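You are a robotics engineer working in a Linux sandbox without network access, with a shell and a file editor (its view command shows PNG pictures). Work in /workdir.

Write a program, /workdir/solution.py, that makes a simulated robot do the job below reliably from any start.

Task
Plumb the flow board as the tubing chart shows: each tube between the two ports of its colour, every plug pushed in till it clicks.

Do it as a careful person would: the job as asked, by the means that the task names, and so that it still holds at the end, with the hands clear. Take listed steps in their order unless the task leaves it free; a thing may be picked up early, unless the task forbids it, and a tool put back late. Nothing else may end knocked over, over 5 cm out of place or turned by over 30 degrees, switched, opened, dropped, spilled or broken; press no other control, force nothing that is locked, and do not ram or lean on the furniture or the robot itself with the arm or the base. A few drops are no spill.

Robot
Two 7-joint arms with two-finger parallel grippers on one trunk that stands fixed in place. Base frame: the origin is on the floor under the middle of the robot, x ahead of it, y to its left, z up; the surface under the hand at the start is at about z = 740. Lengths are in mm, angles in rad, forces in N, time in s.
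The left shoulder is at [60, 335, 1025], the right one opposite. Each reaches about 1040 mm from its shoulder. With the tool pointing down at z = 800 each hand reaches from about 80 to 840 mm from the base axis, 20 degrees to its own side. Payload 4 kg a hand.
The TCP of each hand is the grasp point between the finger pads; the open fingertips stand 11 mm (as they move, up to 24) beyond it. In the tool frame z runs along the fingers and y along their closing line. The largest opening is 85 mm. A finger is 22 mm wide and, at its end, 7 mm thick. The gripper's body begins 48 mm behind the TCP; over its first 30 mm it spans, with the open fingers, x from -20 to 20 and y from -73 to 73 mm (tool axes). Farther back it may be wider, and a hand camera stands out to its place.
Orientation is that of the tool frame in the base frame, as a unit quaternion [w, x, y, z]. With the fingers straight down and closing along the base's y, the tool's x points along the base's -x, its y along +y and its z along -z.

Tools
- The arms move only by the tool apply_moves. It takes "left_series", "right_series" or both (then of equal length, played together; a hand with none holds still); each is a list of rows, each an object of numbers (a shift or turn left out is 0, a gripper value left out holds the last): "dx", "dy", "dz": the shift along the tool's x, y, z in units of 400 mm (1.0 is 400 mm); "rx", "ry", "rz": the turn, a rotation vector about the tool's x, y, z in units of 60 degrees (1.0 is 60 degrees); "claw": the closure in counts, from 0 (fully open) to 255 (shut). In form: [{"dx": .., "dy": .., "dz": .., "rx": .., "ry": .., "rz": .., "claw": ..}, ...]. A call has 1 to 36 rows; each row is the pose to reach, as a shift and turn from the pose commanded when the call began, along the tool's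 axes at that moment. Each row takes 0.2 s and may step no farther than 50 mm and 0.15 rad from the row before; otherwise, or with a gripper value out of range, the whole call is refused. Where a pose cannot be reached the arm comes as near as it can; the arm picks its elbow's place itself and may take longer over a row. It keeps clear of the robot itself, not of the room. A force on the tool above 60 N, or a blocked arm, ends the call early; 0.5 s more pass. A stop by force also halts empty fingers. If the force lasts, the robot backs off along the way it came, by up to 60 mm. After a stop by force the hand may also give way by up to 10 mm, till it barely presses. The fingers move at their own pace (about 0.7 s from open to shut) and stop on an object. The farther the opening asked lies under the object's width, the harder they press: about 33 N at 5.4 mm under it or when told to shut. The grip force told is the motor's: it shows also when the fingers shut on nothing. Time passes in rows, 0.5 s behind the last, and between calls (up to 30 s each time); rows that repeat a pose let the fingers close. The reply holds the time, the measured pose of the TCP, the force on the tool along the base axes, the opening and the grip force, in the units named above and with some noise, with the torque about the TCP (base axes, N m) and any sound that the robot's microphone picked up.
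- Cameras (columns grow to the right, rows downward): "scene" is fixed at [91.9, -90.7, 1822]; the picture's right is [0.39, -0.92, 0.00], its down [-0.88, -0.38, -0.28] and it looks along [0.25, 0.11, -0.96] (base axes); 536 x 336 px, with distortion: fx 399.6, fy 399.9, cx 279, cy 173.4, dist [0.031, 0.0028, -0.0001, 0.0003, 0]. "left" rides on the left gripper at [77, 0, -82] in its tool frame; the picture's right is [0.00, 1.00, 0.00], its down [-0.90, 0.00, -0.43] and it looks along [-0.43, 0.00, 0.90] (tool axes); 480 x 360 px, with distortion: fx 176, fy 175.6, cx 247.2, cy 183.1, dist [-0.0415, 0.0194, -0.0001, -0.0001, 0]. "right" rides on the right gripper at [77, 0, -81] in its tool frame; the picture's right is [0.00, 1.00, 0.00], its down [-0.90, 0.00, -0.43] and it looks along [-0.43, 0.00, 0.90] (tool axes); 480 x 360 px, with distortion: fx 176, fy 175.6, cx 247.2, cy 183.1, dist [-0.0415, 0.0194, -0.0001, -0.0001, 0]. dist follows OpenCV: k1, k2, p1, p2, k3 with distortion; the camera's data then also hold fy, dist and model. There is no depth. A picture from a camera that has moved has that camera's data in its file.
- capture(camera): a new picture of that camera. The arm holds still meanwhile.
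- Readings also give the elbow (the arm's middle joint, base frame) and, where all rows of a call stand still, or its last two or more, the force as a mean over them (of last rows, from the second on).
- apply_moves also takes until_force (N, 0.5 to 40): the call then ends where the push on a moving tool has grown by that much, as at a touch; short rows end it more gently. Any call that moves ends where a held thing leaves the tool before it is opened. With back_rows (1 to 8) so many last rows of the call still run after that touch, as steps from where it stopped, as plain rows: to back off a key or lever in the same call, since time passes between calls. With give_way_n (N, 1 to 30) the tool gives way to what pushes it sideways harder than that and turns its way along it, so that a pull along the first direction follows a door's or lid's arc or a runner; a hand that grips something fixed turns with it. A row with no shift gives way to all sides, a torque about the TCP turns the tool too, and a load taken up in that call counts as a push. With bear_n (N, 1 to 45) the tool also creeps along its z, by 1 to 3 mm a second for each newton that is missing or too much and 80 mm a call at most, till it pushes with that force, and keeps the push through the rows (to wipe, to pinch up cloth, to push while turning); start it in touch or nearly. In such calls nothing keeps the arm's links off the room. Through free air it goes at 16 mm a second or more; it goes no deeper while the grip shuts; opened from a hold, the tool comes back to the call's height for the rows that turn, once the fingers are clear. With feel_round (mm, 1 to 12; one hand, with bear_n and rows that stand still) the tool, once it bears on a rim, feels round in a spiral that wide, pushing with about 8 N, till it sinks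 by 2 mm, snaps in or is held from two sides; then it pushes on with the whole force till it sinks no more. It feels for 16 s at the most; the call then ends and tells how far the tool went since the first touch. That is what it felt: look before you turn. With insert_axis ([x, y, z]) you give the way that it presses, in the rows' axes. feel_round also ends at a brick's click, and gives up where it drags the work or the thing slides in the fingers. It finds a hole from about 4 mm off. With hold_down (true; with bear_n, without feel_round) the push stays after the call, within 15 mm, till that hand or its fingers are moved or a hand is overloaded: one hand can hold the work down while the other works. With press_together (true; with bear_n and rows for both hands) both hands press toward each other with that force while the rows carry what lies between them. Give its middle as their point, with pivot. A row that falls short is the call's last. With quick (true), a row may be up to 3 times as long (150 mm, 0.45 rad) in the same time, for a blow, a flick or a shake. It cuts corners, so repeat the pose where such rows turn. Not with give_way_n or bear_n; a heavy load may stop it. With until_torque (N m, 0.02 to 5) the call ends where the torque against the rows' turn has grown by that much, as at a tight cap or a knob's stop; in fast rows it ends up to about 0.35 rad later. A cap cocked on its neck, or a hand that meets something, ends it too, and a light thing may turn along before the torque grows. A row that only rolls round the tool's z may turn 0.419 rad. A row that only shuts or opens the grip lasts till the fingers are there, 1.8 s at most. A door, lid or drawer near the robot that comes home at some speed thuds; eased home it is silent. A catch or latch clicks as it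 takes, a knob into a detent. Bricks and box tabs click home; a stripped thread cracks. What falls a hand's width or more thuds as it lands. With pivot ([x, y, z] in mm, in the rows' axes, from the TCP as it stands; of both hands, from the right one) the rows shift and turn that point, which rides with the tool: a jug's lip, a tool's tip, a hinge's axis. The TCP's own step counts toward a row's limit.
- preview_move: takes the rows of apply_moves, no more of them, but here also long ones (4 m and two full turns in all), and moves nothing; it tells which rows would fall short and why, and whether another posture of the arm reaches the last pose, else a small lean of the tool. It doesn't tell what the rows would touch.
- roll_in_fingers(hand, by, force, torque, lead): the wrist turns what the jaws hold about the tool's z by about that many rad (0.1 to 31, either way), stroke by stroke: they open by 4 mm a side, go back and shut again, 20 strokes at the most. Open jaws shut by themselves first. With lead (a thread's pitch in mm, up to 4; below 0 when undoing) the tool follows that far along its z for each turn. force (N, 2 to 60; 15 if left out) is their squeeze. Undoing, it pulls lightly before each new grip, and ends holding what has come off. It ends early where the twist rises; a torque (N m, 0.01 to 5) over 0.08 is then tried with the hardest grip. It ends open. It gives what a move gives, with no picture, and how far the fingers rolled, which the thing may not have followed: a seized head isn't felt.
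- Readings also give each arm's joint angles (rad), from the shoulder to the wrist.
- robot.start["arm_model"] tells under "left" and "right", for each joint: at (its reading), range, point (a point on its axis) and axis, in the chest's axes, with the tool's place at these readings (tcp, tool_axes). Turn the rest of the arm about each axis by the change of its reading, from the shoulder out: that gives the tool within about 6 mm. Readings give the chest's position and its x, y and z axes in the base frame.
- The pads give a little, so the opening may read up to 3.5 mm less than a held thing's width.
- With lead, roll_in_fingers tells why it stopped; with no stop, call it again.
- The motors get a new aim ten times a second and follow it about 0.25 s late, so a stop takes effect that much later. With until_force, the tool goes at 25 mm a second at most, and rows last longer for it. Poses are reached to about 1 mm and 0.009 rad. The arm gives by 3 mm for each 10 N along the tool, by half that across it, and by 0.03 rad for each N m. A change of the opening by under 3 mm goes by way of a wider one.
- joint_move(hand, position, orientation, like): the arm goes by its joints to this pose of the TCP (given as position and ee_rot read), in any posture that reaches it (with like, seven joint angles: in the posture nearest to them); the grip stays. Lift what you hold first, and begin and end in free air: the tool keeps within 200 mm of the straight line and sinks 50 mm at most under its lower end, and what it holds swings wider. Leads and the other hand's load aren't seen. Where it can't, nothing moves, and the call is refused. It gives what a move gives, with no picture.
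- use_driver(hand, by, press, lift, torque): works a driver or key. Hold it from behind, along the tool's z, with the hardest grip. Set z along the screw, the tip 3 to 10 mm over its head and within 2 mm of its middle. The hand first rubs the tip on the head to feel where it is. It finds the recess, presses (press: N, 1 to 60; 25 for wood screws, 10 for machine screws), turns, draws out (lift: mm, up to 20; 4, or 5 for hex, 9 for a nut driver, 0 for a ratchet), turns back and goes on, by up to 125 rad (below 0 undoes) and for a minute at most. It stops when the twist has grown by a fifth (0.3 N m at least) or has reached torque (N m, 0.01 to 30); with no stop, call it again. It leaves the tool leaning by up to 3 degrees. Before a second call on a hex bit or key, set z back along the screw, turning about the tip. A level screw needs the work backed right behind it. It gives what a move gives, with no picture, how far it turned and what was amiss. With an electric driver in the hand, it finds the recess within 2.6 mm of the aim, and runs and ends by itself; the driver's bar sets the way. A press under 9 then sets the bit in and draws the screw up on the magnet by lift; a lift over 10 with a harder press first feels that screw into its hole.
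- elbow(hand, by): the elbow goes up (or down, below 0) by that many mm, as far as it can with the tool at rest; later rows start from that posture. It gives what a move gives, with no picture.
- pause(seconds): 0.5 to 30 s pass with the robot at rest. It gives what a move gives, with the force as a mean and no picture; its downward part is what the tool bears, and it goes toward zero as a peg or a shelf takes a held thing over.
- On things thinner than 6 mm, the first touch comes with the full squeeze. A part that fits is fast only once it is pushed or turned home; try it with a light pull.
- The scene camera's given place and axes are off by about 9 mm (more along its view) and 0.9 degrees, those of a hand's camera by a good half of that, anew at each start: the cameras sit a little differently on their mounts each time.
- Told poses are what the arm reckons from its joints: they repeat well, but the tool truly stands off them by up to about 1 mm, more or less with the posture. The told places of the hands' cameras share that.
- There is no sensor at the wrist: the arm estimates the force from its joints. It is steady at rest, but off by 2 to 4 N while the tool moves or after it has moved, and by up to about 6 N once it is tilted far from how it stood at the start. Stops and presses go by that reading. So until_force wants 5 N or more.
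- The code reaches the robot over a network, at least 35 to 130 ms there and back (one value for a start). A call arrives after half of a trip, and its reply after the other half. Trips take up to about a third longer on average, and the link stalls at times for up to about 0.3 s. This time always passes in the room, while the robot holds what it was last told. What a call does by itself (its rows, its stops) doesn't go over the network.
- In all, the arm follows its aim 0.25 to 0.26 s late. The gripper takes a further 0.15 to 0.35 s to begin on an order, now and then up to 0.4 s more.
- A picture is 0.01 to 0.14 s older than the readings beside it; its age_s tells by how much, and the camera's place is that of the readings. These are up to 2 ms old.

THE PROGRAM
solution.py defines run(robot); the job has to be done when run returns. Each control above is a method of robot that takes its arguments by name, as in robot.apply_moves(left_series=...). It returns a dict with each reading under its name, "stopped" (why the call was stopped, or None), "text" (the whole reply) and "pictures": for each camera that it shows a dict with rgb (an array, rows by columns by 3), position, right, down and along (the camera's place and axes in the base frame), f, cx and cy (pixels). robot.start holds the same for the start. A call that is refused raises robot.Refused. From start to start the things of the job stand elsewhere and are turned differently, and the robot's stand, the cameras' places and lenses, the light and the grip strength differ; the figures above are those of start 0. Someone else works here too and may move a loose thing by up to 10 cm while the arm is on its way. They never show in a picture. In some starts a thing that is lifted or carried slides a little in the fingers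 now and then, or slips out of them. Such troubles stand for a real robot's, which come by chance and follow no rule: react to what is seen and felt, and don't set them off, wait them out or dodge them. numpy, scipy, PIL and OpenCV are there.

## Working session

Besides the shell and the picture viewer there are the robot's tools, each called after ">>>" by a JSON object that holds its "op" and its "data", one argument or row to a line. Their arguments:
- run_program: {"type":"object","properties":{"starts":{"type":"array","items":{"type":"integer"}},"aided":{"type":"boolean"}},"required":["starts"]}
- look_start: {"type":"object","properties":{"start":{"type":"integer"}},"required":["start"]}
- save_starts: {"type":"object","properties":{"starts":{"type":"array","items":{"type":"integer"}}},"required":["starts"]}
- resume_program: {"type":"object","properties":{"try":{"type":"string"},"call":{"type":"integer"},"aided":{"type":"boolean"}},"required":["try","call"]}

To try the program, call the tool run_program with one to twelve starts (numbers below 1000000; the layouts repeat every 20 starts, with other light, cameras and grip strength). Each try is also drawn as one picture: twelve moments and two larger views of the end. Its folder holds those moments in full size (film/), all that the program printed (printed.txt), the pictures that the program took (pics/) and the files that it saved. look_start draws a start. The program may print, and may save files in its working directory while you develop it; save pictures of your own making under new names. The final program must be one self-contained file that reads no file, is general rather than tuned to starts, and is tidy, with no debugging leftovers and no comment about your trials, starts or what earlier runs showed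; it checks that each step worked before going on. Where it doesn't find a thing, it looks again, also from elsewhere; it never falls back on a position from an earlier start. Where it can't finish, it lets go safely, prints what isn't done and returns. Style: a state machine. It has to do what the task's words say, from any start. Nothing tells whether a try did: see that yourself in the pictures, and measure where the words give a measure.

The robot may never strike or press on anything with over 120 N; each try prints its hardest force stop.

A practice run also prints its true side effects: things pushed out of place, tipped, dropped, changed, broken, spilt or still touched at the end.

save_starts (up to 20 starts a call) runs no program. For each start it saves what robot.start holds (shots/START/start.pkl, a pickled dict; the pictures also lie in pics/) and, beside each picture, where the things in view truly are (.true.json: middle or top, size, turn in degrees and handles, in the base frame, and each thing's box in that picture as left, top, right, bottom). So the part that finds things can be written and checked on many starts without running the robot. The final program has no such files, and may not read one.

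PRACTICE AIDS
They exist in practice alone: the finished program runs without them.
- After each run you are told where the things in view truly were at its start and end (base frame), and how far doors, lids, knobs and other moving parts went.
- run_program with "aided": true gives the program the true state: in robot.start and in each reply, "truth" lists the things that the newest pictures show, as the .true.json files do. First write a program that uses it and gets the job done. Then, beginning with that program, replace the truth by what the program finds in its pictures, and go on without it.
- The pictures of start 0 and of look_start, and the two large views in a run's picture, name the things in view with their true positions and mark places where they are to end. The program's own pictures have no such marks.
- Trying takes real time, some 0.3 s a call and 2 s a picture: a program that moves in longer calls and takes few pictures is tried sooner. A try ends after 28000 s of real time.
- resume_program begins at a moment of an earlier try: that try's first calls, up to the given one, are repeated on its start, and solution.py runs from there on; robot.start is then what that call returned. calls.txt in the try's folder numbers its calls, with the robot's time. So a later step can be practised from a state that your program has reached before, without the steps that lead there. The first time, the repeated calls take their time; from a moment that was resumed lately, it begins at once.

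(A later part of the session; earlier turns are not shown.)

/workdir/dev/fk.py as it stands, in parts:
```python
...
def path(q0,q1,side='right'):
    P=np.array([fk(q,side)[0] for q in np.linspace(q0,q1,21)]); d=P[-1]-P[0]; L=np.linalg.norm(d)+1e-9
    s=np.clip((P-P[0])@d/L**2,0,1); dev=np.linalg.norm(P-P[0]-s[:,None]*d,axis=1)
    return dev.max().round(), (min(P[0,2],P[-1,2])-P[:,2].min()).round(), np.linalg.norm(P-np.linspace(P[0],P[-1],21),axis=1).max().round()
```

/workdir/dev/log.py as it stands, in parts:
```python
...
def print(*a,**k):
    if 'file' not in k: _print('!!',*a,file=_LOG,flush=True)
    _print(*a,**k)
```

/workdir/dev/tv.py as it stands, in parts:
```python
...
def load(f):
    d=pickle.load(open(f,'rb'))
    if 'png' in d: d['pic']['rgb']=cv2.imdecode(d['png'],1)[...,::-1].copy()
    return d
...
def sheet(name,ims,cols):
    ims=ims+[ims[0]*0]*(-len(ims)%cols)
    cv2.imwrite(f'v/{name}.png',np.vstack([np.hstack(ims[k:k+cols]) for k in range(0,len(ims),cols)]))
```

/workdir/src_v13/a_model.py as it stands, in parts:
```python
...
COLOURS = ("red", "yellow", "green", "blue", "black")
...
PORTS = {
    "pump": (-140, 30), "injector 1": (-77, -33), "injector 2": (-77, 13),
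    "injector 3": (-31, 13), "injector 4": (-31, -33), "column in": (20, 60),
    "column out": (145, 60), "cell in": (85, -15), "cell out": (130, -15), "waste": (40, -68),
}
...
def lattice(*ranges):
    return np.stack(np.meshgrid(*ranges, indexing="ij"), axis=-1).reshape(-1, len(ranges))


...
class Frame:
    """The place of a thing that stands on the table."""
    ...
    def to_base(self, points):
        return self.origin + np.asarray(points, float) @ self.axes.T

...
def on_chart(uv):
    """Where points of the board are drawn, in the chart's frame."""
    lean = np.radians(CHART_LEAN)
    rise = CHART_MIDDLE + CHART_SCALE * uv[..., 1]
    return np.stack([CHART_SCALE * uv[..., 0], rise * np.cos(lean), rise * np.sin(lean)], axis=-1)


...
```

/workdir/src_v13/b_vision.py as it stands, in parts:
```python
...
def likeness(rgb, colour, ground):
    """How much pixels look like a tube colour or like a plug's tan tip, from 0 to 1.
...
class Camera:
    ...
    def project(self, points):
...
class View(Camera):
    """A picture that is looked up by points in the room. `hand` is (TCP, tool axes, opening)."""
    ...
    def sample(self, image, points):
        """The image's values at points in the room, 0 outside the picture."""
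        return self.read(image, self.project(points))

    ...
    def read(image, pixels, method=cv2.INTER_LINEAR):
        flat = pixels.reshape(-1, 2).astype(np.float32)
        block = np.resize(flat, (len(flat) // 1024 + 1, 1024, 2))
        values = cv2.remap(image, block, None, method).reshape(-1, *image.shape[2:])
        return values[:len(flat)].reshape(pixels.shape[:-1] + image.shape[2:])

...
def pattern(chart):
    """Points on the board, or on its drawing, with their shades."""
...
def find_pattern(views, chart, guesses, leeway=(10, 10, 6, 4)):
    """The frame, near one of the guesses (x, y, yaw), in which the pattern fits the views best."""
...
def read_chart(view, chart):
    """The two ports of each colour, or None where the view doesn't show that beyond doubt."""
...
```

>>> {"op": "run_program", "data": {
  "starts": [500,501,502,503,504,505,506,507,508,509,510,511]
}}

```text
start 500: the program ran to its end; ended at 621 s after 325 calls; force stops 0; side effects: none; picture: runs/063_start500/film.png
truly, at the start (base frame, mm): red tube middle [447.0, -254.0, 743.0]; red tube plug middle [359.0, -200.0, 747.0], turned 69.0 degrees; red tube plug middle [364.0, -244.0, 747.0], turned 137.0 degrees; yellow tube middle [515.0, -214.0, 743.0]; yellow tube plug middle [484.0, -60.0, 747.0], turned 8.0 degrees; yellow tube plug middle [546.0, -369.0, 747.0], turned -172.0 degrees; blue tube middle [442.0, -314.0, 743.0]; blue tube plug middle [345.0, -321.0, 747.0], turned 111.0 degrees; blue tube plug middle [369.0, -378.0, 747.0], turned 109.0 degrees; green tube middle [369.0, 415.0, 743.0]; green tube plug middle [282.0, 458.0, 747.0], turned 82.0 degrees; green tube plug middle [274.0, 392.0, 747.0], turned 82.0 degrees; black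 tube middle [392.0, 268.0, 743.0]; black tube plug middle [318.0, 332.0, 747.0], turned 67.0 degrees; black tube plug middle [294.0, 271.0, 747.0], turned 67.0 degrees; tubing chart middle [682.0, 28.0, 873.0], turned -102.0 degrees
truly, at the end (base frame, mm): red tube middle [329.0, 169.0, 880.0]; red tube plug middle [361.0, 180.0, 795.0], turned 96.0 degrees; red tube plug middle [297.0, 119.0, 797.0], turned -69.0 degrees; yellow tube middle [301.0, 75.0, 817.0]; yellow tube plug middle [344.0, 117.0, 795.0], turned 82.0 degrees; yellow tube plug middle [344.0, 71.0, 795.0], turned -68.0 degrees; blue tube middle [361.0, 101.0, 805.0]; blue tube plug middle [298.0, 72.0, 796.0], turned -178.0 degrees; blue tube plug middle [390.0, 21.0, 795.0], turned -72.0 degrees; green tube middle [321.0, -115.0, 855.0]; green tube plug middle [390.0, -105.0, 795.0], turned -45.0 degrees; green tube plug middle [315.0, -44.0, 795.0], turned 70.0 degrees; black tube middle [262.0, -78.0, 863.0]; black tube plug middle [262.0, 1.0, 795.0], turned 70.0 degrees; black tube plug middle [315.0, -89.0, 795.0], turned -99.0 degrees; flow board middle [330.0, 41.0, 762.0], turned -90.0 degrees
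All tubes are plumbed as the chart shows.

start 501: the program ran to its end; ended at 613 s after 325 calls; force stops 0; side effects: none; picture: runs/063_start501/film.png
truly, at the start (base frame, mm): red tube middle [532.0, -277.0, 744.0]; red tube plug middle [441.0, -242.0, 747.0], turned -94.0 degrees; red tube plug middle [439.0, -306.0, 747.0], turned -75.0 degrees; yellow tube middle [577.0, -278.0, 744.0]; yellow tube plug middle [537.0, -125.0, 747.0], turned 15.0 degrees; yellow tube plug middle [610.0, -432.0, 747.0], turned -167.0 degrees; blue tube middle [392.0, -321.0, 742.0]; blue tube plug middle [292.0, -294.0, 747.0], turned 118.0 degrees; blue tube plug middle [328.0, -350.0, 747.0], turned 122.0 degrees; green tube middle [416.0, 403.0, 743.0]; green tube plug middle [323.0, 433.0, 747.0], turned 90.0 degrees; green tube plug middle [326.0, 367.0, 747.0], turned 90.0 degrees; black tube middle [505.0, 244.0, 743.0]; black tube plug middle [414.0, 280.0, 747.0], turned 86.0 degrees; black tube plug middle [412.0, 214.0, 747.0], turned 86.0 degrees; flow board middle [392.0, -3.0, 762.0], turned -89.0 degrees
truly, at the end (base frame, mm): red tube middle [392.0, 121.0, 881.0]; red tube plug middle [419.0, 137.0, 795.0], turned 89.0 degrees; red tube plug middle [358.0, 74.0, 796.0], turned -71.0 degrees; yellow tube middle [375.0, 49.0, 823.0]; yellow tube plug middle [404.0, 74.0, 795.0], turned 78.0 degrees; yellow tube plug middle [405.0, 28.0, 795.0], turned -68.0 degrees; blue tube middle [422.0, 28.0, 803.0]; blue tube plug middle [358.0, 27.0, 795.0], turned 17.0 degrees; blue tube plug middle [452.0, -22.0, 795.0], turned -69.0 degrees; green tube middle [409.0, -150.0, 873.0]; green tube plug middle [378.0, -89.0, 795.0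], turned 71.0 degrees; green tube plug middle [455.0, -147.0, 795.0], turned -93.0 degrees; black tube middle [316.0, -112.0, 805.0]; black tube plug middle [379.0, -134.0, 795.0], turned -65.0 degrees; black tube plug middle [325.0, -45.0, 795.0], turned 159.0 degrees; flow board middle [392.0, -3.0, 762.0], turned -89.0 degrees
All tubes are plumbed as the chart shows.

start 502: the program ran to its end; ended at 610 s after 334 calls; force stops 0; side effects: none; picture: runs/063_start502/film.png
truly, at the start (base frame, mm): red tube middle [559.0, -309.0, 744.0]; red tube plug middle [463.0, -290.0, 747.0], turned 98.0 degrees; red tube plug middle [473.0, -355.0, 747.0], turned 103.0 degrees; yellow tube middle [576.0, -371.0, 743.0]; yellow tube plug middle [573.0, -213.0, 747.0], turned 89.0 degrees; yellow tube plug middle [579.0, -529.0, 747.0], turned 178.0 degrees; blue tube middle [479.0, -414.0, 743.0]; blue tube plug middle [392.0, -371.0, 747.0], turned 81.0 degrees; blue tube plug middle [384.0, -436.0, 747.0], turned 81.0 degrees; green tube middle [555.0, 361.0, 743.0]; green tube plug middle [458.0, 367.0, 747.0], turned 104.0 degrees; green tube plug middle [476.0, 304.0, 747.0], turned 104.0 degrees; black tube middle [524.0, 244.0, 743.0]; black tube plug middle [427.0, 255.0, 747.0], turned 101.0 degrees; black tube plug middle [442.0, 191.0, 747.0], turned 101.0 degrees; flow board middle [439.0, -67.0, 762.0], turned -94.0 degrees
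truly, at the end (base frame, mm): red tube middle [450.0, 54.0, 881.0]; red tube plug middle [478.0, 71.0, 795.0], turned 89.0 degrees; red tube plug middle [411.0, 12.0, 796.0], turned -70.0 degrees; yellow tube middle [436.0, -27.0, 827.0]; yellow tube plug middle [457.0, 9.0, 795.0], turned 103.0 degrees; yellow tube plug middle [454.0, -37.0, 795.0], turned -105.0 degrees; blue tube middle [480.0, -26.0, 806.0]; blue tube plug middle [408.0, -34.0, 795.0], turned 82.0 degrees; blue tube plug middle [498.0, -91.0, 796.0], turned -71.0 degrees; green tube middle [446.0, -213.0, 873.0]; green tube plug middle [419.0, -150.0, 795.0], turned 71.0 degrees; green tube plug middle [490.0, -215.0, 795.0], turned -91.0 degrees; black tube middle [389.0, -168.0, 878.0]; black tube plug middle [369.0, -102.0, 795.0], turned 70.0 degrees; black tube plug middle [416.0, -196.0, 795.0], turned -86.0 degrees; tubing chart middle [726.0, -170.0, 873.0], turned -93.0 degrees
All tubes are plumbed as the chart shows.

start 503: the program ran to its end; ended at 671 s after 363 calls; force stops 0; side effects: none; picture: runs/063_start503/film.png
truly, at the start (base frame, mm): red tube middle [410.0, -332.0, 743.0]; red tube plug middle [312.0, -330.0, 747.0], turned 107.0 degrees; red tube plug middle [333.0, -392.0, 747.0], turned 106.0 degrees; yellow tube middle [472.0, -330.0, 743.0]; yellow tube plug middle [486.0, -173.0, 747.0], turned -8.0 degrees; yellow tube plug middle [456.0, -488.0, 747.0], turned -4.0 degrees; blue tube middle [452.0, -465.0, 746.0]; blue tube plug middle [400.0, -421.0, 747.0], turned 89.0 degrees; blue tube plug middle [401.0, -487.0, 747.0], turned 88.0 degrees; green tube middle [447.0, 288.0, 743.0]; green tube plug middle [364.0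, 340.0, 747.0], turned 76.0 degrees; green tube plug middle [350.0, 275.0, 747.0], turned 76.0 degrees; black tube middle [443.0, 189.0, 743.0]; black tube plug middle [346.0, 198.0, 747.0], turned 102.0 degrees; black tube plug middle [362.0, 134.0, 747.0], turned 103.0 degrees; flow board middle [335.0, -108.0, 762.0], turned -95.0 degrees
truly, at the end (base frame, mm): red tube middle [341.0, 22.0, 879.0]; red tube plug middle [376.0, 30.0, 795.0], turned 94.0 degrees; red tube plug middle [308.0, -28.0, 795.0], turned -70.0 degrees; yellow tube middle [328.0, -64.0, 830.0]; yellow tube plug middle [354.0, -32.0, 795.0], turned 27.0 degrees; yellow tube plug middle [350.0, -78.0, 795.0], turned -24.0 degrees; blue tube middle [378.0, -80.0, 819.0]; blue tube plug middle [304.0, -75.0, 795.0], turned 25.0 degrees; blue tube plug middle [393.0, -132.0, 795.0], turned -71.0 degrees; green tube middle [339.0, -256.0, 873.0]; green tube plug middle [313.0, -191.0, 796.0], turned 71.0 degrees; green tube plug middle [383.0, -257.0, 795.0], turned -92.0 degrees; black tube middle [279.0, -211.0, 878.0]; black tube plug middle [263.0, -142.0, 796.0], turned 70.0 degrees; black tube plug middle [309.0, -236.0, 795.0], turned -92.0 degrees; flow board middle [335.0, -108.0, 762.0], turned -95.0 degrees
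read_chart (setting up): the chart can't be read
All tubes are plumbed as the chart shows.

start 504: the program ran to its end; ended at 809 s after 425 calls; force stops 0; side effects: none; picture: runs/063_start504/film.png
truly, at the start (base frame, mm): red tube middle [494.0, -227.0, 744.0]; red tube plug middle [396.0, -233.0, 747.0], turned 110.0 degrees; red tube plug middle [423.0, -293.0, 747.0], turned -172.0 degrees; yellow tube middle [542.0, -231.0, 743.0]; yellow tube plug middle [554.0, -74.0, 747.0], turned -4.0 degrees; yellow tube plug middle [525.0, -388.0, 747.0], turned 168.0 degrees; blue tube middle [393.0, -307.0, 743.0]; blue tube plug middle [296.0, -318.0, 747.0], turned 114.0 degrees; blue tube plug middle [325.0, -378.0, 747.0], turned 114.0 degrees; green tube middle [447.0, 356.0, 743.0]; green tube plug middle [365.0, 408.0, 747.0], turned 76.0 degrees; green tube plug middle [350.0, 344.0, 747.0], turned 76.0 degrees; black tube middle [477.0, 209.0, 743.0]; black tube plug middle [399.0, 269.0, 747.0], turned 70.0 degrees; black tube plug middle [379.0, 206.0, 747.0], turned 75.0 degrees; tubing chart middle [684.0, -6.0, 873.0], turned -88.0 degrees
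truly, at the end (base frame, mm): red tube middle [381.0, 112.0, 882.0]; red tube plug middle [403.0, 134.0, 795.0], turned 90.0 degrees; red tube plug middle [347.0, 65.0, 797.0], turned -71.0 degrees; yellow tube middle [365.0, 39.0, 815.0]; yellow tube plug middle [393.0, 70.0, 795.0], turned 74.0 degrees; yellow tube plug middle [398.0, 23.0, 795.0], turned -69.0 degrees; blue tube middle [370.0, -15.0, 798.0]; blue tube plug middle [449.0, -22.0, 795.0], turned -152.0 degrees; blue tube plug middle [352.0, 19.0, 795.0], turned 60.0 degrees; green tube middle [420.0, -148.0, 875.0]; green tube plug middle [382.0, -94.0, 796.0], turned 70.0 degrees; green tube plug middle [462.0, -146.0, 795.0], turned -83.0 degrees; black tube middle [387.0, -77.0, 802.0]; black tube plug middle [324.0, -55.0, 795.0], turned 50.0 degrees; black tube plug middle [386.0, -139.0, 795.0], turned -94.0 degrees; flow board middle [388.0, -8.0, 762.0], turned -84.0 degrees
pick_up (blue): the plug slipped from the right hand
plug_in (red): the plug didn't click in the port 'injector 1'
All tubes are plumbed as the chart shows.

start 505: the program ran to its end; ended at 763 s after 430 calls; force stops 0; side effects: none; picture: runs/063_start505/film.png
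truly, at the start (base frame, mm): red tube middle [510.0, -291.0, 743.0]; red tube plug middle [439.0, -224.0, 747.0], turned 64.0 degrees; red tube plug middle [413.0, -284.0, 747.0], turned 65.0 degrees; yellow tube middle [635.0, -298.0, 744.0]; yellow tube plug middle [648.0, -140.0, 747.0], turned -8.0 degrees; yellow tube plug middle [624.0, -455.0, 747.0], turned -107.0 degrees; blue tube middle [634.0, -349.0, 743.0]; blue tube plug middle [538.0, -320.0, 747.0], turned 92.0 degrees; blue tube plug middle [546.0, -391.0, 747.0], turned 93.0 degrees; green tube middle [563.0, 444.0, 743.0]; green tube plug middle [466.0, 430.0, 747.0], turned 116.0 degrees; green tube plug middle [497.0, 372.0, 747.0], turned 116.0 degrees; black tube middle [615.0, 306.0, 743.0]; black tube plug middle [517.0, 297.0, 747.0], turned 113.0 degrees; black tube plug middle [545.0, 237.0, 747.0], turned 113.0 degrees; flow board middle [486.0, 8.0, 762.0], turned -87.0 degrees
truly, at the end (base frame, mm): red tube middle [479.0, 136.0, 881.0]; red tube plug middle [509.0, 150.0, 795.0], turned 90.0 degrees; red tube plug middle [449.0, 84.0, 796.0], turned -70.0 degrees; yellow tube middle [474.0, 48.0, 817.0]; yellow tube plug middle [495.0, 86.0, 795.0], turned 87.0 degrees; yellow tube plug middle [498.0, 40.0, 796.0], turned -80.0 degrees; blue tube middle [507.0, 42.0, 803.0]; blue tube plug middle [451.0, 38.0, 795.0], turned -16.0 degrees; blue tube plug middle [547.0, -9.0, 795.0], turned -22.0 degrees; green tube middle [479.0, -148.0, 820.0]; green tube plug middle [552.0, -134.0, 795.0], turned -49.0 degrees; green tube plug middle [474.0, -77.0, 796.0], turned 68.0 degrees; black tube middle [476.0, -61.0, 800.0]; black tube plug middle [420.0, -35.0, 795.0], turned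 9.0 degrees; black tube plug middle [477.0, -122.0, 795.0], turned -87.0 degrees; flow board middle [486.0, 8.0, 762.0], turned -87.0 degrees
plug_in (blue): the plug didn't click in the port 'injector 4'
plug_in (blue): the plug didn't click in the port 'injector 4'
All tubes are plumbed as the chart shows.

start 506: the program ran to its end; ended at 589 s after 324 calls; force stops 0; side effects: none; picture: runs/063_start506/film.png
truly, at the start (base frame, mm): red tube middle [406.0, -252.0, 743.0]; red tube plug middle [313.0, -221.0, 747.0], turned 89.0 degrees; red tube plug middle [314.0, -287.0, 747.0], turned 88.0 degrees; yellow tube middle [580.0, -179.0, 743.0]; yellow tube plug middle [548.0, -24.0, 747.0], turned 8.0 degrees; yellow tube plug middle [611.0, -333.0, 747.0], turned -172.0 degrees; blue tube middle [466.0, -331.0, 743.0]; blue tube plug middle [407.0, -253.0, 747.0], turned 144.0 degrees; blue tube plug middle [371.0, -309.0, 747.0], turned 54.0 degrees; green tube middle [385.0, 357.0, 743.0]; green tube plug middle [289.0, 375.0, 747.0], turned 97.0 degrees; green tube plug middle [299.0, 310.0, 747.0], turned 97.0 degrees; black tube middle [502.0, 276.0, 743.0]; black tube plug middle [404.0, 273.0, 747.0], turned 110.0 degrees; black tube plug middle [428.0, 212.0, 747.0], turned 110.0 degrees; flow board middle [371.0, -7.0, 762.0], turned -93.0 degrees
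truly, at the end (base frame, mm): red tube middle [375.0, 122.0, 879.0]; red tube plug middle [409.0, 131.0, 795.0], turned 96.0 degrees; red tube plug middle [343.0, 72.0, 795.0], turned -71.0 degrees; yellow tube middle [359.0, 49.0, 829.0]; yellow tube plug middle [389.0, 69.0, 795.0], turned 75.0 degrees; yellow tube plug middle [386.0, 23.0, 795.0], turned -69.0 degrees; blue tube middle [411.0, 33.0, 808.0]; blue tube plug middle [340.0, 25.0, 795.0], turned 89.0 degrees; blue tube plug middle [430.0, -31.0, 795.0], turned -68.0 degrees; green tube middle [357.0, -160.0, 860.0]; green tube plug middle [422.0, -156.0, 795.0], turned -46.0 degrees; green tube plug middle [352.0, -91.0, 796.0], turned 69.0 degrees; black tube middle [302.0, -120.0, 868.0]; black tube plug middle [301.0, -43.0, 796.0], turned 70.0 degrees; black tube plug middle [348.0, -136.0, 795.0], turned -88.0 degrees; tubing chart middle [710.0, 78.0, 873.0], turned -101.0 degrees
All tubes are plumbed as the chart shows.

start 507: the program ran to its end; ended at 745 s after 406 calls; force stops 0; side effects: none; picture: runs/063_start507/film.png
truly, at the start (base frame, mm): red tube middle [559.0, -226.0, 744.0]; red tube plug middle [463.0, -247.0, 747.0], turned 121.0 degrees; red tube plug middle [498.0, -303.0, 747.0], turned 125.0 degrees; yellow tube middle [591.0, -293.0, 743.0]; yellow tube plug middle [575.0, -136.0, 747.0], turned 93.0 degrees; yellow tube plug middle [607.0, -450.0, 747.0], turned -177.0 degrees; blue tube middle [489.0, -343.0, 742.0]; blue tube plug middle [391.0, -315.0, 747.0], turned 98.0 degrees; blue tube plug middle [404.0, -380.0, 747.0], turned 99.0 degrees; green tube middle [534.0, 354.0, 743.0]; green tube plug middle [446.0, 397.0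, 747.0], turned 81.0 degrees; green tube plug middle [439.0, 332.0, 747.0], turned 82.0 degrees; black tube middle [438.0, 223.0, 743.0]; black tube plug middle [362.0, 285.0, 747.0], turned 69.0 degrees; black tube plug middle [341.0, 222.0, 747.0], turned 69.0 degrees; flow board middle [429.0, 0.0, 762.0], turned -95.0 degrees
truly, at the end (base frame, mm): red tube middle [401.0, 141.0, 813.0]; red tube plug middle [472.0, 136.0, 795.0], turned -121.0 degrees; red tube plug middle [403.0, 80.0, 795.0], turned 108.0 degrees; yellow tube middle [427.0, 49.0, 821.0]; yellow tube plug middle [449.0, 75.0, 795.0], turned 105.0 degrees; yellow tube plug middle [445.0, 29.0, 795.0], turned -70.0 degrees; blue tube middle [467.0, 36.0, 806.0]; blue tube plug middle [399.0, 33.0, 796.0], turned 68.0 degrees; blue tube plug middle [487.0, -26.0, 796.0], turned -70.0 degrees; green tube middle [431.0, -149.0, 872.0]; green tube plug middle [406.0, -83.0, 795.0], turned 70.0 degrees; green tube plug middle [476.0, -150.0, 795.0], turned -95.0 degrees; black tube middle [378.0, -99.0, 880.0]; black tube plug middle [358.0, -34.0, 796.0], turned 74.0 degrees; black tube plug middle [402.0, -129.0, 797.0], turned -91.0 degrees; flow board middle [429.0, 0.0, 762.0], turned -95.0 degrees
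plug_in (yellow): the plug didn't click in the port 'injector 2'
plug_in (yellow): the plug didn't click in the port 'injector 2'
All tubes are plumbed as the chart shows.

start 508: the program ran to its end; ended at 630 s after 345 calls; force stops 0; side effects: none; picture: runs/063_start508/film.png
truly, at the start (base frame, mm): red tube middle [422.0, -266.0, 743.0]; red tube plug middle [336.0, -219.0, 747.0], turned 79.0 degrees; red tube plug middle [327.0, -284.0, 747.0], turned 78.0 degrees; yellow tube middle [490.0, -226.0, 744.0]; yellow tube plug middle [459.0, -71.0, 747.0], turned 9.0 degrees; yellow tube plug middle [522.0, -381.0, 747.0], turned -86.0 degrees; blue tube middle [502.0, -326.0, 743.0]; blue tube plug middle [413.0, -340.0, 747.0], turned 119.0 degrees; blue tube plug middle [423.0, -388.0, 747.0], turned 109.0 degrees; green tube middle [384.0, 368.0, 743.0]; green tube plug middle [314.0, 437.0, 747.0], turned 63.0 degrees; green tube plug middle [287.0, 377.0, 747.0], turned 63.0 degrees; black tube middle [343.0, 268.0, 743.0]; black tube plug middle [248.0, 291.0, 747.0], turned 94.0 degrees; black tube plug middle [255.0, 226.0, 747.0], turned 94.0 degrees; tubing chart middle [651.0, -28.0, 873.0], turned -80.0 degrees
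truly, at the end (base frame, mm): red tube middle [334.0, 133.0, 880.0]; red tube plug middle [364.0, 146.0, 795.0], turned 92.0 degrees; red tube plug middle [300.0, 85.0, 795.0], turned -72.0 degrees; yellow tube middle [329.0, 15.0, 831.0]; yellow tube plug middle [347.0, 84.0, 795.0], turned 46.0 degrees; yellow tube plug middle [345.0, 37.0, 795.0], turned -60.0 degrees; blue tube middle [367.0, 44.0, 806.0]; blue tube plug middle [300.0, 38.0, 795.0], turned 84.0 degrees; blue tube plug middle [392.0, -14.0, 795.0], turned -19.0 degrees; green tube middle [319.0, -148.0, 852.0]; green tube plug middle [390.0, -139.0, 795.0], turned -46.0 degrees; green tube plug middle [316.0, -78.0, 795.0], turned 71.0 degrees; black tube middle [261.0, -113.0, 859.0]; black tube plug middle [263.0, -32.0, 795.0], turned 70.0 degrees; black tube plug middle [315.0, -123.0, 795.0], turned -104.0 degrees; tubing chart middle [651.0, -28.0, 873.0], turned -80.0 degrees
All tubes are plumbed as the chart shows.

start 509: the program ran to its end; ended at 579 s after 321 calls; force stops 0; side effects: none; picture: runs/063_start509/film.png
truly, at the start (base frame, mm): red tube middle [476.0, -229.0, 743.0]; red tube plug middle [380.0, -243.0, 747.0], turned 117.0 degrees; red tube plug middle [411.0, -304.0, 747.0], turned -152.0 degrees; yellow tube middle [569.0, -289.0, 743.0]; yellow tube plug middle [525.0, -139.0, 747.0], turned 27.0 degrees; yellow tube plug middle [576.0, -445.0, 747.0], turned -5.0 degrees; blue tube middle [418.0, -319.0, 743.0]; blue tube plug middle [323.0, -344.0, 747.0], turned 122.0 degrees; blue tube plug middle [360.0, -399.0, 747.0], turned 122.0 degrees; green tube middle [493.0, 259.0, 744.0]; green tube plug middle [411.0,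 311.0, 747.0], turned 76.0 degrees; green tube plug middle [396.0, 246.0, 747.0], turned 84.0 degrees; black tube middle [417.0, 246.0, 743.0]; black tube plug middle [333.0, 295.0, 747.0], turned 78.0 degrees; black tube plug middle [321.0, 230.0, 747.0], turned 78.0 degrees; flow board middle [371.0, 4.0, 762.0], turned -94.0 degrees
truly, at the end (base frame, mm): red tube middle [373.0, 136.0, 879.0]; red tube plug middle [410.0, 142.0, 795.0], turned 96.0 degrees; red tube plug middle [342.0, 84.0, 797.0], turned -70.0 degrees; yellow tube middle [360.0, 69.0, 818.0]; yellow tube plug middle [389.0, 80.0, 797.0], turned 48.0 degrees; yellow tube plug middle [387.0, 34.0, 796.0], turned -47.0 degrees; blue tube middle [411.0, 44.0, 806.0]; blue tube plug middle [340.0, 36.0, 795.0], turned 88.0 degrees; blue tube plug middle [430.0, -20.0, 795.0], turned -70.0 degrees; green tube middle [377.0, -144.0, 872.0]; green tube plug middle [351.0, -80.0, 796.0], turned 71.0 degrees; green tube plug middle [422.0, -145.0, 795.0], turned -96.0 degrees; black tube middle [320.0, -98.0, 878.0]; black tube plug middle [301.0, -32.0, 795.0], turned 72.0 degrees; black tube plug middle [348.0, -125.0, 795.0], turned -91.0 degrees; flow board middle [371.0, 4.0, 762.0], turned -94.0 degrees
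All tubes are plumbed as the chart shows.

start 510: the program ran to its end; ended at 613 s after 332 calls; force stops 0; side effects: none; picture: runs/063_start510/film.png
truly, at the start (base frame, mm): red tube middle [480.0, -329.0, 743.0]; red tube plug middle [415.0, -256.0, 747.0], turned 59.0 degrees; red tube plug middle [383.0, -314.0, 747.0], turned 59.0 degrees; yellow tube middle [592.0, -266.0, 743.0]; yellow tube plug middle [580.0, -108.0, 747.0], turned 1.0 degrees; yellow tube plug middle [604.0, -423.0, 747.0], turned -179.0 degrees; blue tube middle [579.0, -497.0, 743.0]; blue tube plug middle [517.0, -421.0, 747.0], turned 57.0 degrees; blue tube plug middle [483.0, -478.0, 747.0], turned 57.0 degrees; green tube middle [502.0, 318.0, 743.0]; green tube plug middle [429.0, 383.0, 747.0], turned 66.0 degrees; green tube plug middle [404.0, 322.0, 747.0], turned 66.0 degrees; black tube middle [437.0, 220.0, 743.0]; black tube plug middle [350.0, 264.0, 747.0], turned 81.0 degrees; black tube plug middle [341.0, 199.0, 747.0], turned 81.0 degrees; flow board middle [443.0, -43.0, 762.0], turned -93.0 degrees
truly, at the end (base frame, mm): red tube middle [463.0, 67.0, 879.0]; red tube plug middle [481.0, 96.0, 795.0], turned 85.0 degrees; red tube plug middle [414.0, 37.0, 796.0], turned -72.0 degrees; yellow tube middle [434.0, 7.0, 824.0]; yellow tube plug middle [461.0, 33.0, 796.0], turned 74.0 degrees; yellow tube plug middle [458.0, -13.0, 796.0], turned -67.0 degrees; blue tube middle [482.0, -14.0, 801.0]; blue tube plug middle [412.0, -10.0, 795.0], turned 87.0 degrees; blue tube plug middle [502.0, -67.0, 796.0], turned -9.0 degrees; green tube middle [449.0, -190.0, 873.0]; green tube plug middle [423.0, -127.0, 795.0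], turned 72.0 degrees; green tube plug middle [494.0, -191.0, 795.0], turned -98.0 degrees; black tube middle [351.0, -154.0, 845.0]; black tube plug middle [420.0, -172.0, 795.0], turned -49.0 degrees; black tube plug middle [373.0, -78.0, 795.0], turned 69.0 degrees; flow board middle [443.0, -43.0, 762.0], turned -93.0 degrees
All tubes are plumbed as the chart shows.

start 511: the program ran to its end; ended at 578 s after 314 calls; force stops 0; side effects: none; picture: runs/063_start511/film.png
truly, at the start (base frame, mm): red tube middle [403.0, -228.0, 743.0]; red tube plug middle [307.0, -206.0, 747.0], turned 95.0 degrees; red tube plug middle [316.0, -272.0, 747.0], turned 95.0 degrees; yellow tube middle [512.0, -303.0, 743.0]; yellow tube plug middle [511.0, -145.0, 747.0], turned -3.0 degrees; yellow tube plug middle [506.0, -460.0, 747.0], turned -8.0 degrees; blue tube middle [432.0, -382.0, 743.0]; blue tube plug middle [336.0, -359.0, 747.0], turned 95.0 degrees; blue tube plug middle [345.0, -425.0, 747.0], turned 93.0 degrees; green tube middle [456.0, 338.0, 743.0]; green tube plug middle [373.0, 389.0, 747.0], turned 76.0 degrees; green tube plug middle [359.0, 324.0, 747.0], turned 76.0 degrees; black tube middle [379.0, 225.0, 743.0]; black tube plug middle [291.0, 267.0, 747.0], turned 83.0 degrees; black tube plug middle [284.0, 201.0, 747.0], turned 83.0 degrees; tubing chart middle [694.0, 8.0, 873.0], turned -93.0 degrees
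truly, at the end (base frame, mm): red tube middle [363.0, 121.0, 881.0]; red tube plug middle [391.0, 137.0, 795.0], turned 91.0 degrees; red tube plug middle [330.0, 72.0, 795.0], turned -70.0 degrees; yellow tube middle [346.0, 54.0, 820.0]; yellow tube plug middle [376.0, 74.0, 795.0], turned 53.0 degrees; yellow tube plug middle [378.0, 27.0, 795.0], turned -46.0 degrees; blue tube middle [403.0, 44.0, 808.0]; blue tube plug middle [331.0, 26.0, 795.0], turned 90.0 degrees; blue tube plug middle [426.0, -22.0, 795.0], turned -69.0 degrees; green tube middle [356.0, -161.0, 843.0]; green tube plug middle [429.0, -147.0, 795.0], turned -49.0 degrees; green tube plug middle [353.0, -90.0, 795.0], turned 70.0 degrees; black tube middle [296.0, -130.0, 852.0]; black tube plug middle [298.0, -46.0, 795.0], turned 72.0 degrees; black tube plug middle [354.0, -135.0, 795.0], turned -100.0 degrees; flow board middle [365.0, -4.0, 762.0], turned -88.0 degrees
All tubes are plumbed as the chart shows.
```

View /workdir/v/a.png

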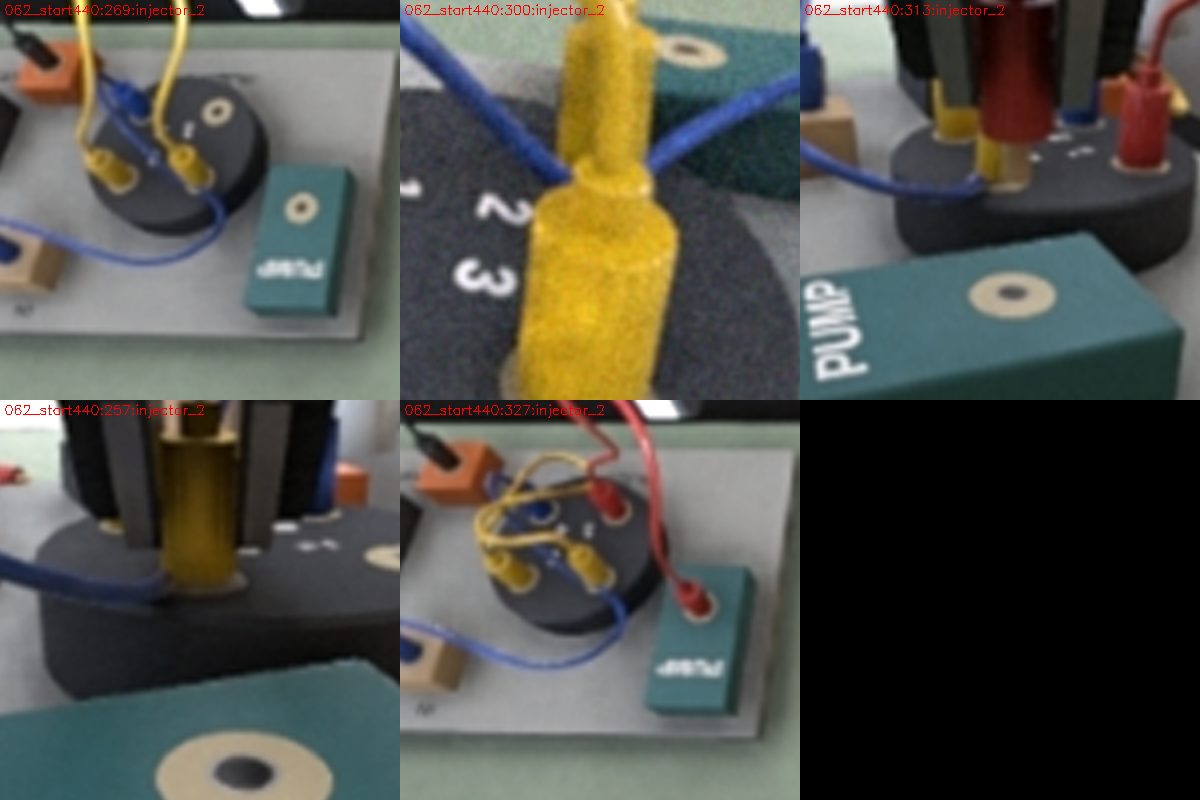

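```bash
cd /workdir; ls runs/063_start503/pics | grep png | head -50; sed -n 28,100p runs/063_start503/calls.txt | cut -c1-160; cat dev/tv.py; for d in runs/063_*; do echo $d $(grep -c snap $d/calls.txt) $(grep -c pop $d/calls.txt) $(grep -c thud $d/calls.txt); done
```

```text
000_left.png
000_right.png
000_scene.png
001_scene.png
002_left.png
003_right.png
010_left.png
012_left.png
015_left.png
018_left.png
020_left.png
022_left.png
026_right.png
029_right.png
031_right.png
034_right.png
036_right.png
038_right.png
044_left.png
048_right.png
052_left.png
056_right.png
058_scene.png
059_left.png
060_right.png
066_left.png
068_left.png
071_left.png
073_left.png
075_left.png
078_left.png
082_right.png
084_right.png
087_right.png
089_right.png
091_right.png
094_right.png
099_left.png
102_right.png
106_left.png
110_right.png
114_left.png
115_right.png
118_left.png
122_left.png
131_right.png
133_right.png
135_right.png
138_right.png
144_right.png
28 50.9 s apply_moves
29 51.0 s capture
30 53.3 s apply_moves
31 53.4 s capture
32 57.6 s apply_moves
33 60.5 s joint_move
34 62.9 s apply_moves
35 63.0 s capture
36 65.4 s apply_moves
37 69.0 s apply_moves
38 69.1 s capture
39 72.6 s apply_moves
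40 75.2 s apply_moves
41 75.3 s capture
42 77.7 s apply_moves
43 81.0 s apply_moves
44 81.1 s capture
45 84.3 s apply_moves
46 84.6 s capture
47 84.7 s capture
48 84.8 s capture
49 86.1 s apply_moves
50 87.8 s joint_move
51 89.6 s joint_move
52 92.0 s apply_moves
53 92.1 s capture
54 94.6 s apply_moves
55 94.7 s capture
56 98.1 s apply_moves
57 98.2 s capture
58 100.3 s apply_moves
59 100.4 s capture
60 102.5 s apply_moves
61 102.6 s capture
62 104.8 s apply_moves
63 104.9 s capture
64 108.3 s apply_moves
65 111.3 s apply_moves
66 111.4 s capture
67 113.9 s apply_moves
68 114.0 s capture
69 117.4 s apply_moves
70 117.5 s capture
71 119.6 s apply_moves
72 119.7 s capture
73 122.0 s apply_moves
74 122.1 s capture
75 124.3 s apply_moves
76 124.4 s capture
77 127.8 s apply_moves
78 130.0 s joint_move
79 132.6 s apply_moves
80 132.7 s capture
81 135.1 s apply_moves
82 138.9 s apply_moves
83 139.0 s capture
84 143.2 s apply_moves
85 145.7 s apply_moves
86 145.8 s capture
87 148.2 s apply_moves
88 152.2 s apply_moves
89 152.3 s capture
90 155.4 s apply_moves
91 156.6 s apply_moves
92 157.8 s apply_moves
93 157.9 s capture
94 158.0 s capture
95 165.8 s apply_moves
96 165.9 s capture
97 168.2 s preview_move
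98 173.2 s apply_moves
99 174.4 s apply_moves
100 174.5 s capture
import pickle,json,sys,time
exec(open('src/a_model.py').read()+open('src/b_vision.py').read())
np.set_printoptions(precision=2,suppress=True,linewidth=170)
def hand(st,h):
    q=st[h+'_ee_rot']; return np.array(st[h+'_position']),Rotation.from_quat(q[1:]+q[:1]).as_matrix(),st[h+'_width']
def truth(s):
    th={}
    for c in ('scene','left','right'):
        for t in json.load(open(f'shots/{s}/pics/000_{c}.true.json'))['things']: th[(t['name'],tuple(t['centre']))]=t
    return list(th.values())
def load(f):
    d=pickle.load(open(f,'rb'))
    if 'png' in d: d['pic']['rgb']=cv2.imdecode(d['png'],1)[...,::-1].copy()
    return d
def pview(f,mount=None):
    d=load(f); h='left' if 'left' in f else 'right'
    v=View(d['pic'],d.get('mount',np.zeros(6)) if mount is None else mount,d.get('gains',np.ones(3)),hand=hand(d['state'],h)); v.d=d; v.hand=hand(d['state'],h)
    v.board=d.get('board') and Frame(*d['board']); v.chart=d.get('chart') and Frame(*d['chart']); v.truth=d['state'].get('truth',[]); v.name=f
    return v
def tplugs(v,col): return [np.array(t['centre']) for t in v.truth if t['name']==col+' tube plug']
import glob
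def say(*a): pass
def crop(v,plugs,sc=7,r=42,flip=True):
    c=v.project(plugs[0].middle); M=np.array([[sc,0,(r*0.6-c[0])*sc],[0,sc,(r-c[1])*sc]])
    im=cv2.warpAffine(np.clip(v.rgb*170/np.percentile(v.rgb,80),0,255).astype(np.uint8)[...,::-1].copy(),M,(int(1.2*r*sc),2*r*sc),flags=cv2.INTER_CUBIC)
    for p,col in zip(plugs,((0,255,0),(255,0,255),(255,255,0))):
        for q in v.project(outline_points(v,p.middle[None],p.axis[None],edge_marks()[0])[0]): cv2.circle(im,tuple(np.rint(M@[*q,1]).astype(int).tolist()),2,col,-1)
    return im[::-1,::-1] if flip else im
def sheet(name,ims,cols):
    ims=ims+[ims[0]*0]*(-len(ims)%cols)
    cv2.imwrite(f'v/{name}.png',np.vstack([np.hstack(ims[k:k+cols]) for k in range(0,len(ims),cols)]))
runs/063_start500 0 0 0
runs/063_start501 0 0 0
runs/063_start502 0 0 0
runs/063_start503 0 0 0
runs/063_start504 0 0 0
runs/063_start505 0 0 0
runs/063_start506 0 0 0
runs/063_start507 0 0 0
runs/063_start508 0 0 0
runs/063_start509 0 0 0
runs/063_start510 0 0 0
runs/063_start511 0 0 0
```

```bash
cd /workdir && cat > dev/chart503.py <<'E'
exec(open('dev/tv.py').read())
def pv(f):
    j=json.load(open(f[:-4]+'.json')); p={k:(np.array(v) if isinstance(v,list) else v) for k,v in j.items()}; p['rgb']=cv2.imread(f)[...,::-1].copy(); p.setdefault('f',p.get('fx')); return View(p)
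ims=[]
for n in ('044_left','048_right','052_left','056_right','099_left','102_right','106_left','110_right'):
    v=pv(f'runs/063_start503/pics/{n}.png')
    x,y=335,-108
    guesses = lattice(x + np.arange(110, 360, 20), y + np.arange(-300, 301, 20), np.arange(-126, -53, 12))
    ch,q=find_pattern([v],True,guesses)
    print(n,ch.origin,ch.yaw,q,read_chart(v,ch))
    im=v.picture['rgb'][...,::-1].copy()
    for uv in PORTS.values():
        p=v.project(ch.to_base(on_chart(np.array(uv,float)))); cv2.circle(im,tuple(np.rint(p).astype(int).tolist()),6,(255,0,255),1)
    ims.append(im)
sheet('a',ims,3)
E
python dev/chart503.py
```

```text
044_left [ 543.53 -135.53  738.09] -80.38125000534782 0.7706818466104799 None
048_right [ 535.33 -145.47  745.12] -80.10995239147546 0.7525785628557013 None
052_left [ 543.3  -133.52  738.  ] -80.29777014198292 0.7550209765528584 None
056_right [ 538.15 -146.42  743.73] -80.53661183086997 0.6265203402457709 None
099_left [ 543.73 -135.8   738.11] -80.3991066441341 0.7702704684660872 None
102_right [ 535.19 -145.64  745.77] -80.04935639631884 0.7554974111324683 None
106_left [ 543.28 -133.64  738.01] -80.17565859208823 0.755406237745151 None
110_right [ 538.23 -146.44  743.58] -80.50251519492522 0.6424255746828048 None
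```

View /workdir/v/a.png

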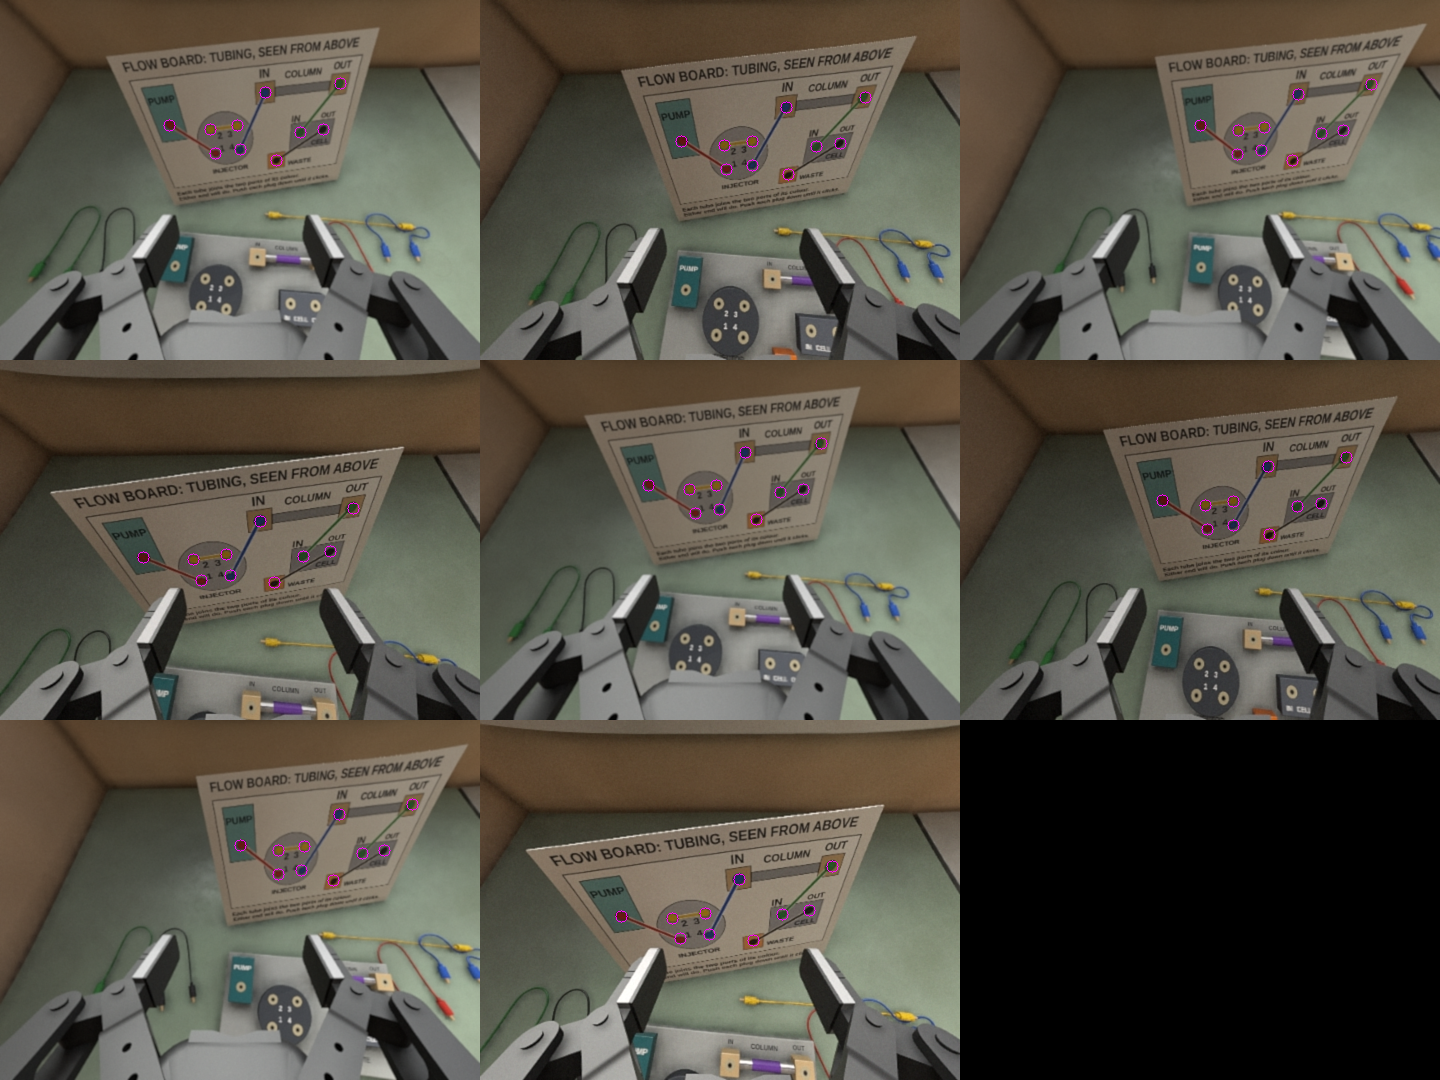

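```bash
cd /workdir && cat > dev/chartall.py <<'E'
exec(open('dev/tv.py').read())
import os
from multiprocessing import Pool
def pv(f):
    j=json.load(open(f[:-4]+'.json')); p={k:(np.array(v) if isinstance(v,list) else v) for k,v in j.items()}; p['rgb']=cv2.imread(f)[...,::-1].copy(); p.setdefault('f',p.get('fx')); return View(p)
def one(r):
    out=[]
    for f in sorted(glob.glob(r+'/pics/*_left.png')+glob.glob(r+'/pics/*_right.png'))[:48]:
        if not os.path.exists(f[:-4]+'.json'): continue
        j=json.load(open(f[:-4]+'.json'))
        if abs(j['right'][1])<0.99 or not(0.3<j['along'][0]<0.45) or j['position'][2]<1100: continue
        v=pv(f); x,y=v.position[:2]
        guesses = lattice(np.arange(450, 800, 20), np.arange(-300, 301, 20), np.arange(-126, -53, 12))
        ch,q=find_pattern([v],True,guesses)
        out.append((f,(*ch.origin,ch.yaw),q))
    return out
if __name__=='__main__':
    cv2.setNumThreads(1)
    rs=[r for n in ('030','033','036','048','058','059','061','062','063') for r in sorted(glob.glob(f'runs/{n}_*'))]
    with Pool(6) as p: res=sum(p.map(one,rs),[])
    pickle.dump(res,open('dev/charts.pkl','wb')); print(len(res), np.sort([q for _,_,q in res])[:10])
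E
nproc; OMP_NUM_THREADS=1 OPENBLAS_NUM_THREADS=1 timeout 570 python dev/chartall.py
```

```text
2
396 [0.15 0.15 0.17 0.17 0.17 0.17 0.17 0.17 0.18 0.18]
```

```bash
cd /workdir && cat > dev/chartcol.py <<'E'
exec(open('dev/tv.py').read())
def pv(f):
    j=json.load(open(f[:-4]+'.json')); p={k:(np.array(v) if isinstance(v,list) else v) for k,v in j.items()}; p['rgb']=cv2.imread(f)[...,::-1].copy(); p.setdefault('f',p.get('fx')); return View(p)
res=pickle.load(open('dev/charts.pkl','rb'))
print(np.histogram([q for _,_,q in res],np.arange(0,1.01,.1))[0])
truth={'pump':'red','injector 1':'red','injector 2':'yellow','injector 3':'yellow','injector 4':'blue','column in':'blue','column out':'green','cell in':'green','cell out':'black','waste':'black'}
H={n:[] for n in PORTS}; bad=0; wrong=0; tot=0
for f,c,q in res:
    if q<0.5: continue
    view=pv(f); chart=Frame(*c)
    spot = lattice([-3.0, 0, 3], [-3.0, 0, 3])
    paper = view.sample(view.rgb, chart.to_base(pattern(chart=True)[0]))
    white = np.percentile(paper, 70, axis=0).astype(np.float32)
    line=[]
    for name, uv in PORTS.items():
        places = chart.to_base(on_chart(uv + spot))
        rgb = view.sample(view.rgb, places[None]) * 200 / white
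        votes = {colour: np.median(likeness(rgb, colour, 130)) for colour in COLOURS}
        hsv=np.median(cv2.cvtColor(rgb,cv2.COLOR_RGB2HSV)[0],axis=0); H[name].append([*hsv,votes[truth[name]]])
        if votes[truth[name]]<0.5: line.append(f"{name} {hsv} {votes[truth[name]]:.2f}")
    r=read_chart(view,chart); tot+=1; bad+=r is None; wrong+= r is not None and any(truth[n]!=c for c,ns in r.items() for n in ns)
    if line and len(sys.argv)>1: print(f[5:],round(q,2),white,line)
print(tot,'unread',bad,'wrong',wrong)
for n in H:
    a=np.array(H[n]); a[:,0]=np.where(a[:,0]>330,a[:,0]-360,a[:,0]); print(n,*np.percentile(a,[0,5,50,95,100],axis=0).T)
E
python dev/chartcol.py 1 | cut -c1-260
```

```text
[  0  67 168  47   2   0   6  98   8   0]
030_start105/pics/042_left.png 0.78 [167.82 146.49 116.41] ['waste [31.05  0.57 47.02] 0.00']
048_start311/pics/042_left.png 0.8 [169.98 154.94 129.66] ['waste [27.13  0.47 54.22] 0.39']
058_start337/pics/042_left.png 0.77 [169.   153.53 134.76] ['waste [26.57  0.46 50.84] 0.44']
058_start403/pics/000_left.png 0.62 [178.97 161.02 139.28] ['waste [28.43  0.59 47.84] 0.00']
058_start403/pics/002_left.png 0.62 [184.6  165.92 143.47] ['waste [28.75  0.59 49.43] 0.00']
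059_start413/pics/042_left.png 0.74 [161.84 155.05 145.62] ['waste [25.97  0.44 49.57] 0.43']
061_start432/pics/042_left.png 0.8 [163.39 152.11 133.74] ['waste [25.59  0.49 62.28] 0.31']
061_start436/pics/042_left.png 0.79 [150.85 139.03 117.45] ['waste [26.44  0.42 56.67] 0.37']
061_start437/pics/042_left.png 0.78 [181.86 164.82 138.73] ['waste [30.1   0.49 53.47] 0.30']
063_start503/pics/044_left.png 0.77 [135.74 125.17 109.34] ['waste [26.21  0.49 48.37] 0.29']
063_start503/pics/048_right.png 0.75 [129.67 118.56 103.43] ['waste [30.05  0.51 44.65] 0.22']
063_start503/pics/052_left.png 0.76 [135.99 125.68 110.  ] ['waste [24.6   0.58 53.24] 0.00']
063_start503/pics/056_right.png 0.63 [125.06 114.01  99.33] ['waste [26.38  0.53 49.85] 0.02']
063_start503/pics/099_left.png 0.77 [129.99 120.04 105.12] ['waste [26.26  0.52 45.9 ] 0.16']
063_start503/pics/102_right.png 0.76 [119.03 108.77  94.89] ['waste [28.21  0.56 42.66] 0.00']
063_start503/pics/106_left.png 0.76 [140.68 129.84 113.23] ['waste [27.24  0.58 55.11] 0.00']
063_start503/pics/110_right.png 0.64 [147.76 135.41 118.07] ['waste [25.38  0.49 50.54] 0.03']
063_start508/pics/043_left.png 0.65 [151.58 152.37 137.6 ] ['waste [27.27  0.43 54.94] 0.48']
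112 unread 11 wrong 0
pump [0.76 1.43 2.5  3.42 4.6 ] [0.64 0.67 0.7  0.74 0.77] [123.08 133.77 147.7  154.62 158.59] [1. 1. 1. 1. 1.]
injector 1 [-0.99  1.38  2.61  3.76  4.91] [0.6  0.64 0.68 0.72 0.75] [118.17 135.97 143.77 151.69 155.31] [1. 1. 1. 1. 1.]
injector 2 [44.81 45.42 46.79 48.06 48.27] [0.69 0.72 0.76 0.81 0.83] [159.91 176.61 183.1  187.37 191.36] [1. 1. 1. 1. 1.]
injector 3 [45.21 45.5  46.92 48.   48.3 ] [0.7  0.72 0.77 0.81 0.82] [169.59 179.57 184.85 188.74 191.24] [1. 1. 1. 1. 1.]
injector 4 [222.07 222.59 223.47 224.39 224.98] [0.6  0.64 0.67 0.7  0.72] [119.28 135.46 142.64 150.01 152.14] [1. 1. 1. 1. 1.]
column in [222.9  223.24 223.91 224.81 225.47] [0.65 0.66 0.69 0.72 0.74] [147.23 149.56 156.36 164.64 169.29] [1. 1. 1. 1. 1.]
column out [107.29 114.62 124.6  129.43 132.77] [0.41 0.42 0.47 0.54 0.57] [111.08 115.77 122.14 134.66 156.6 ] [0.97 1.   1.   1.   1.  ]
cell in [123.99 126.24 129.21 132.05 136.3 ] [0.45 0.47 0.5  0.53 0.54] [111.38 113.84 118.86 124.34 131.3 ] [1. 1. 1. 1. 1.]
cell out [-18.9   27.74 230.53 300.89 323.85] [0.01 0.02 0.05 0.09 0.2 ] [35.23 40.75 46.53 51.73 54.86] [1. 1. 1. 1. 1.]
waste [18.89 21.7  26.51 30.89 34.37] [0.11 0.16 0.34 0.54 0.59] [37.76 42.49 47.09 56.49 62.49] [0.   0.01 1.   1.   1.  ]
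```

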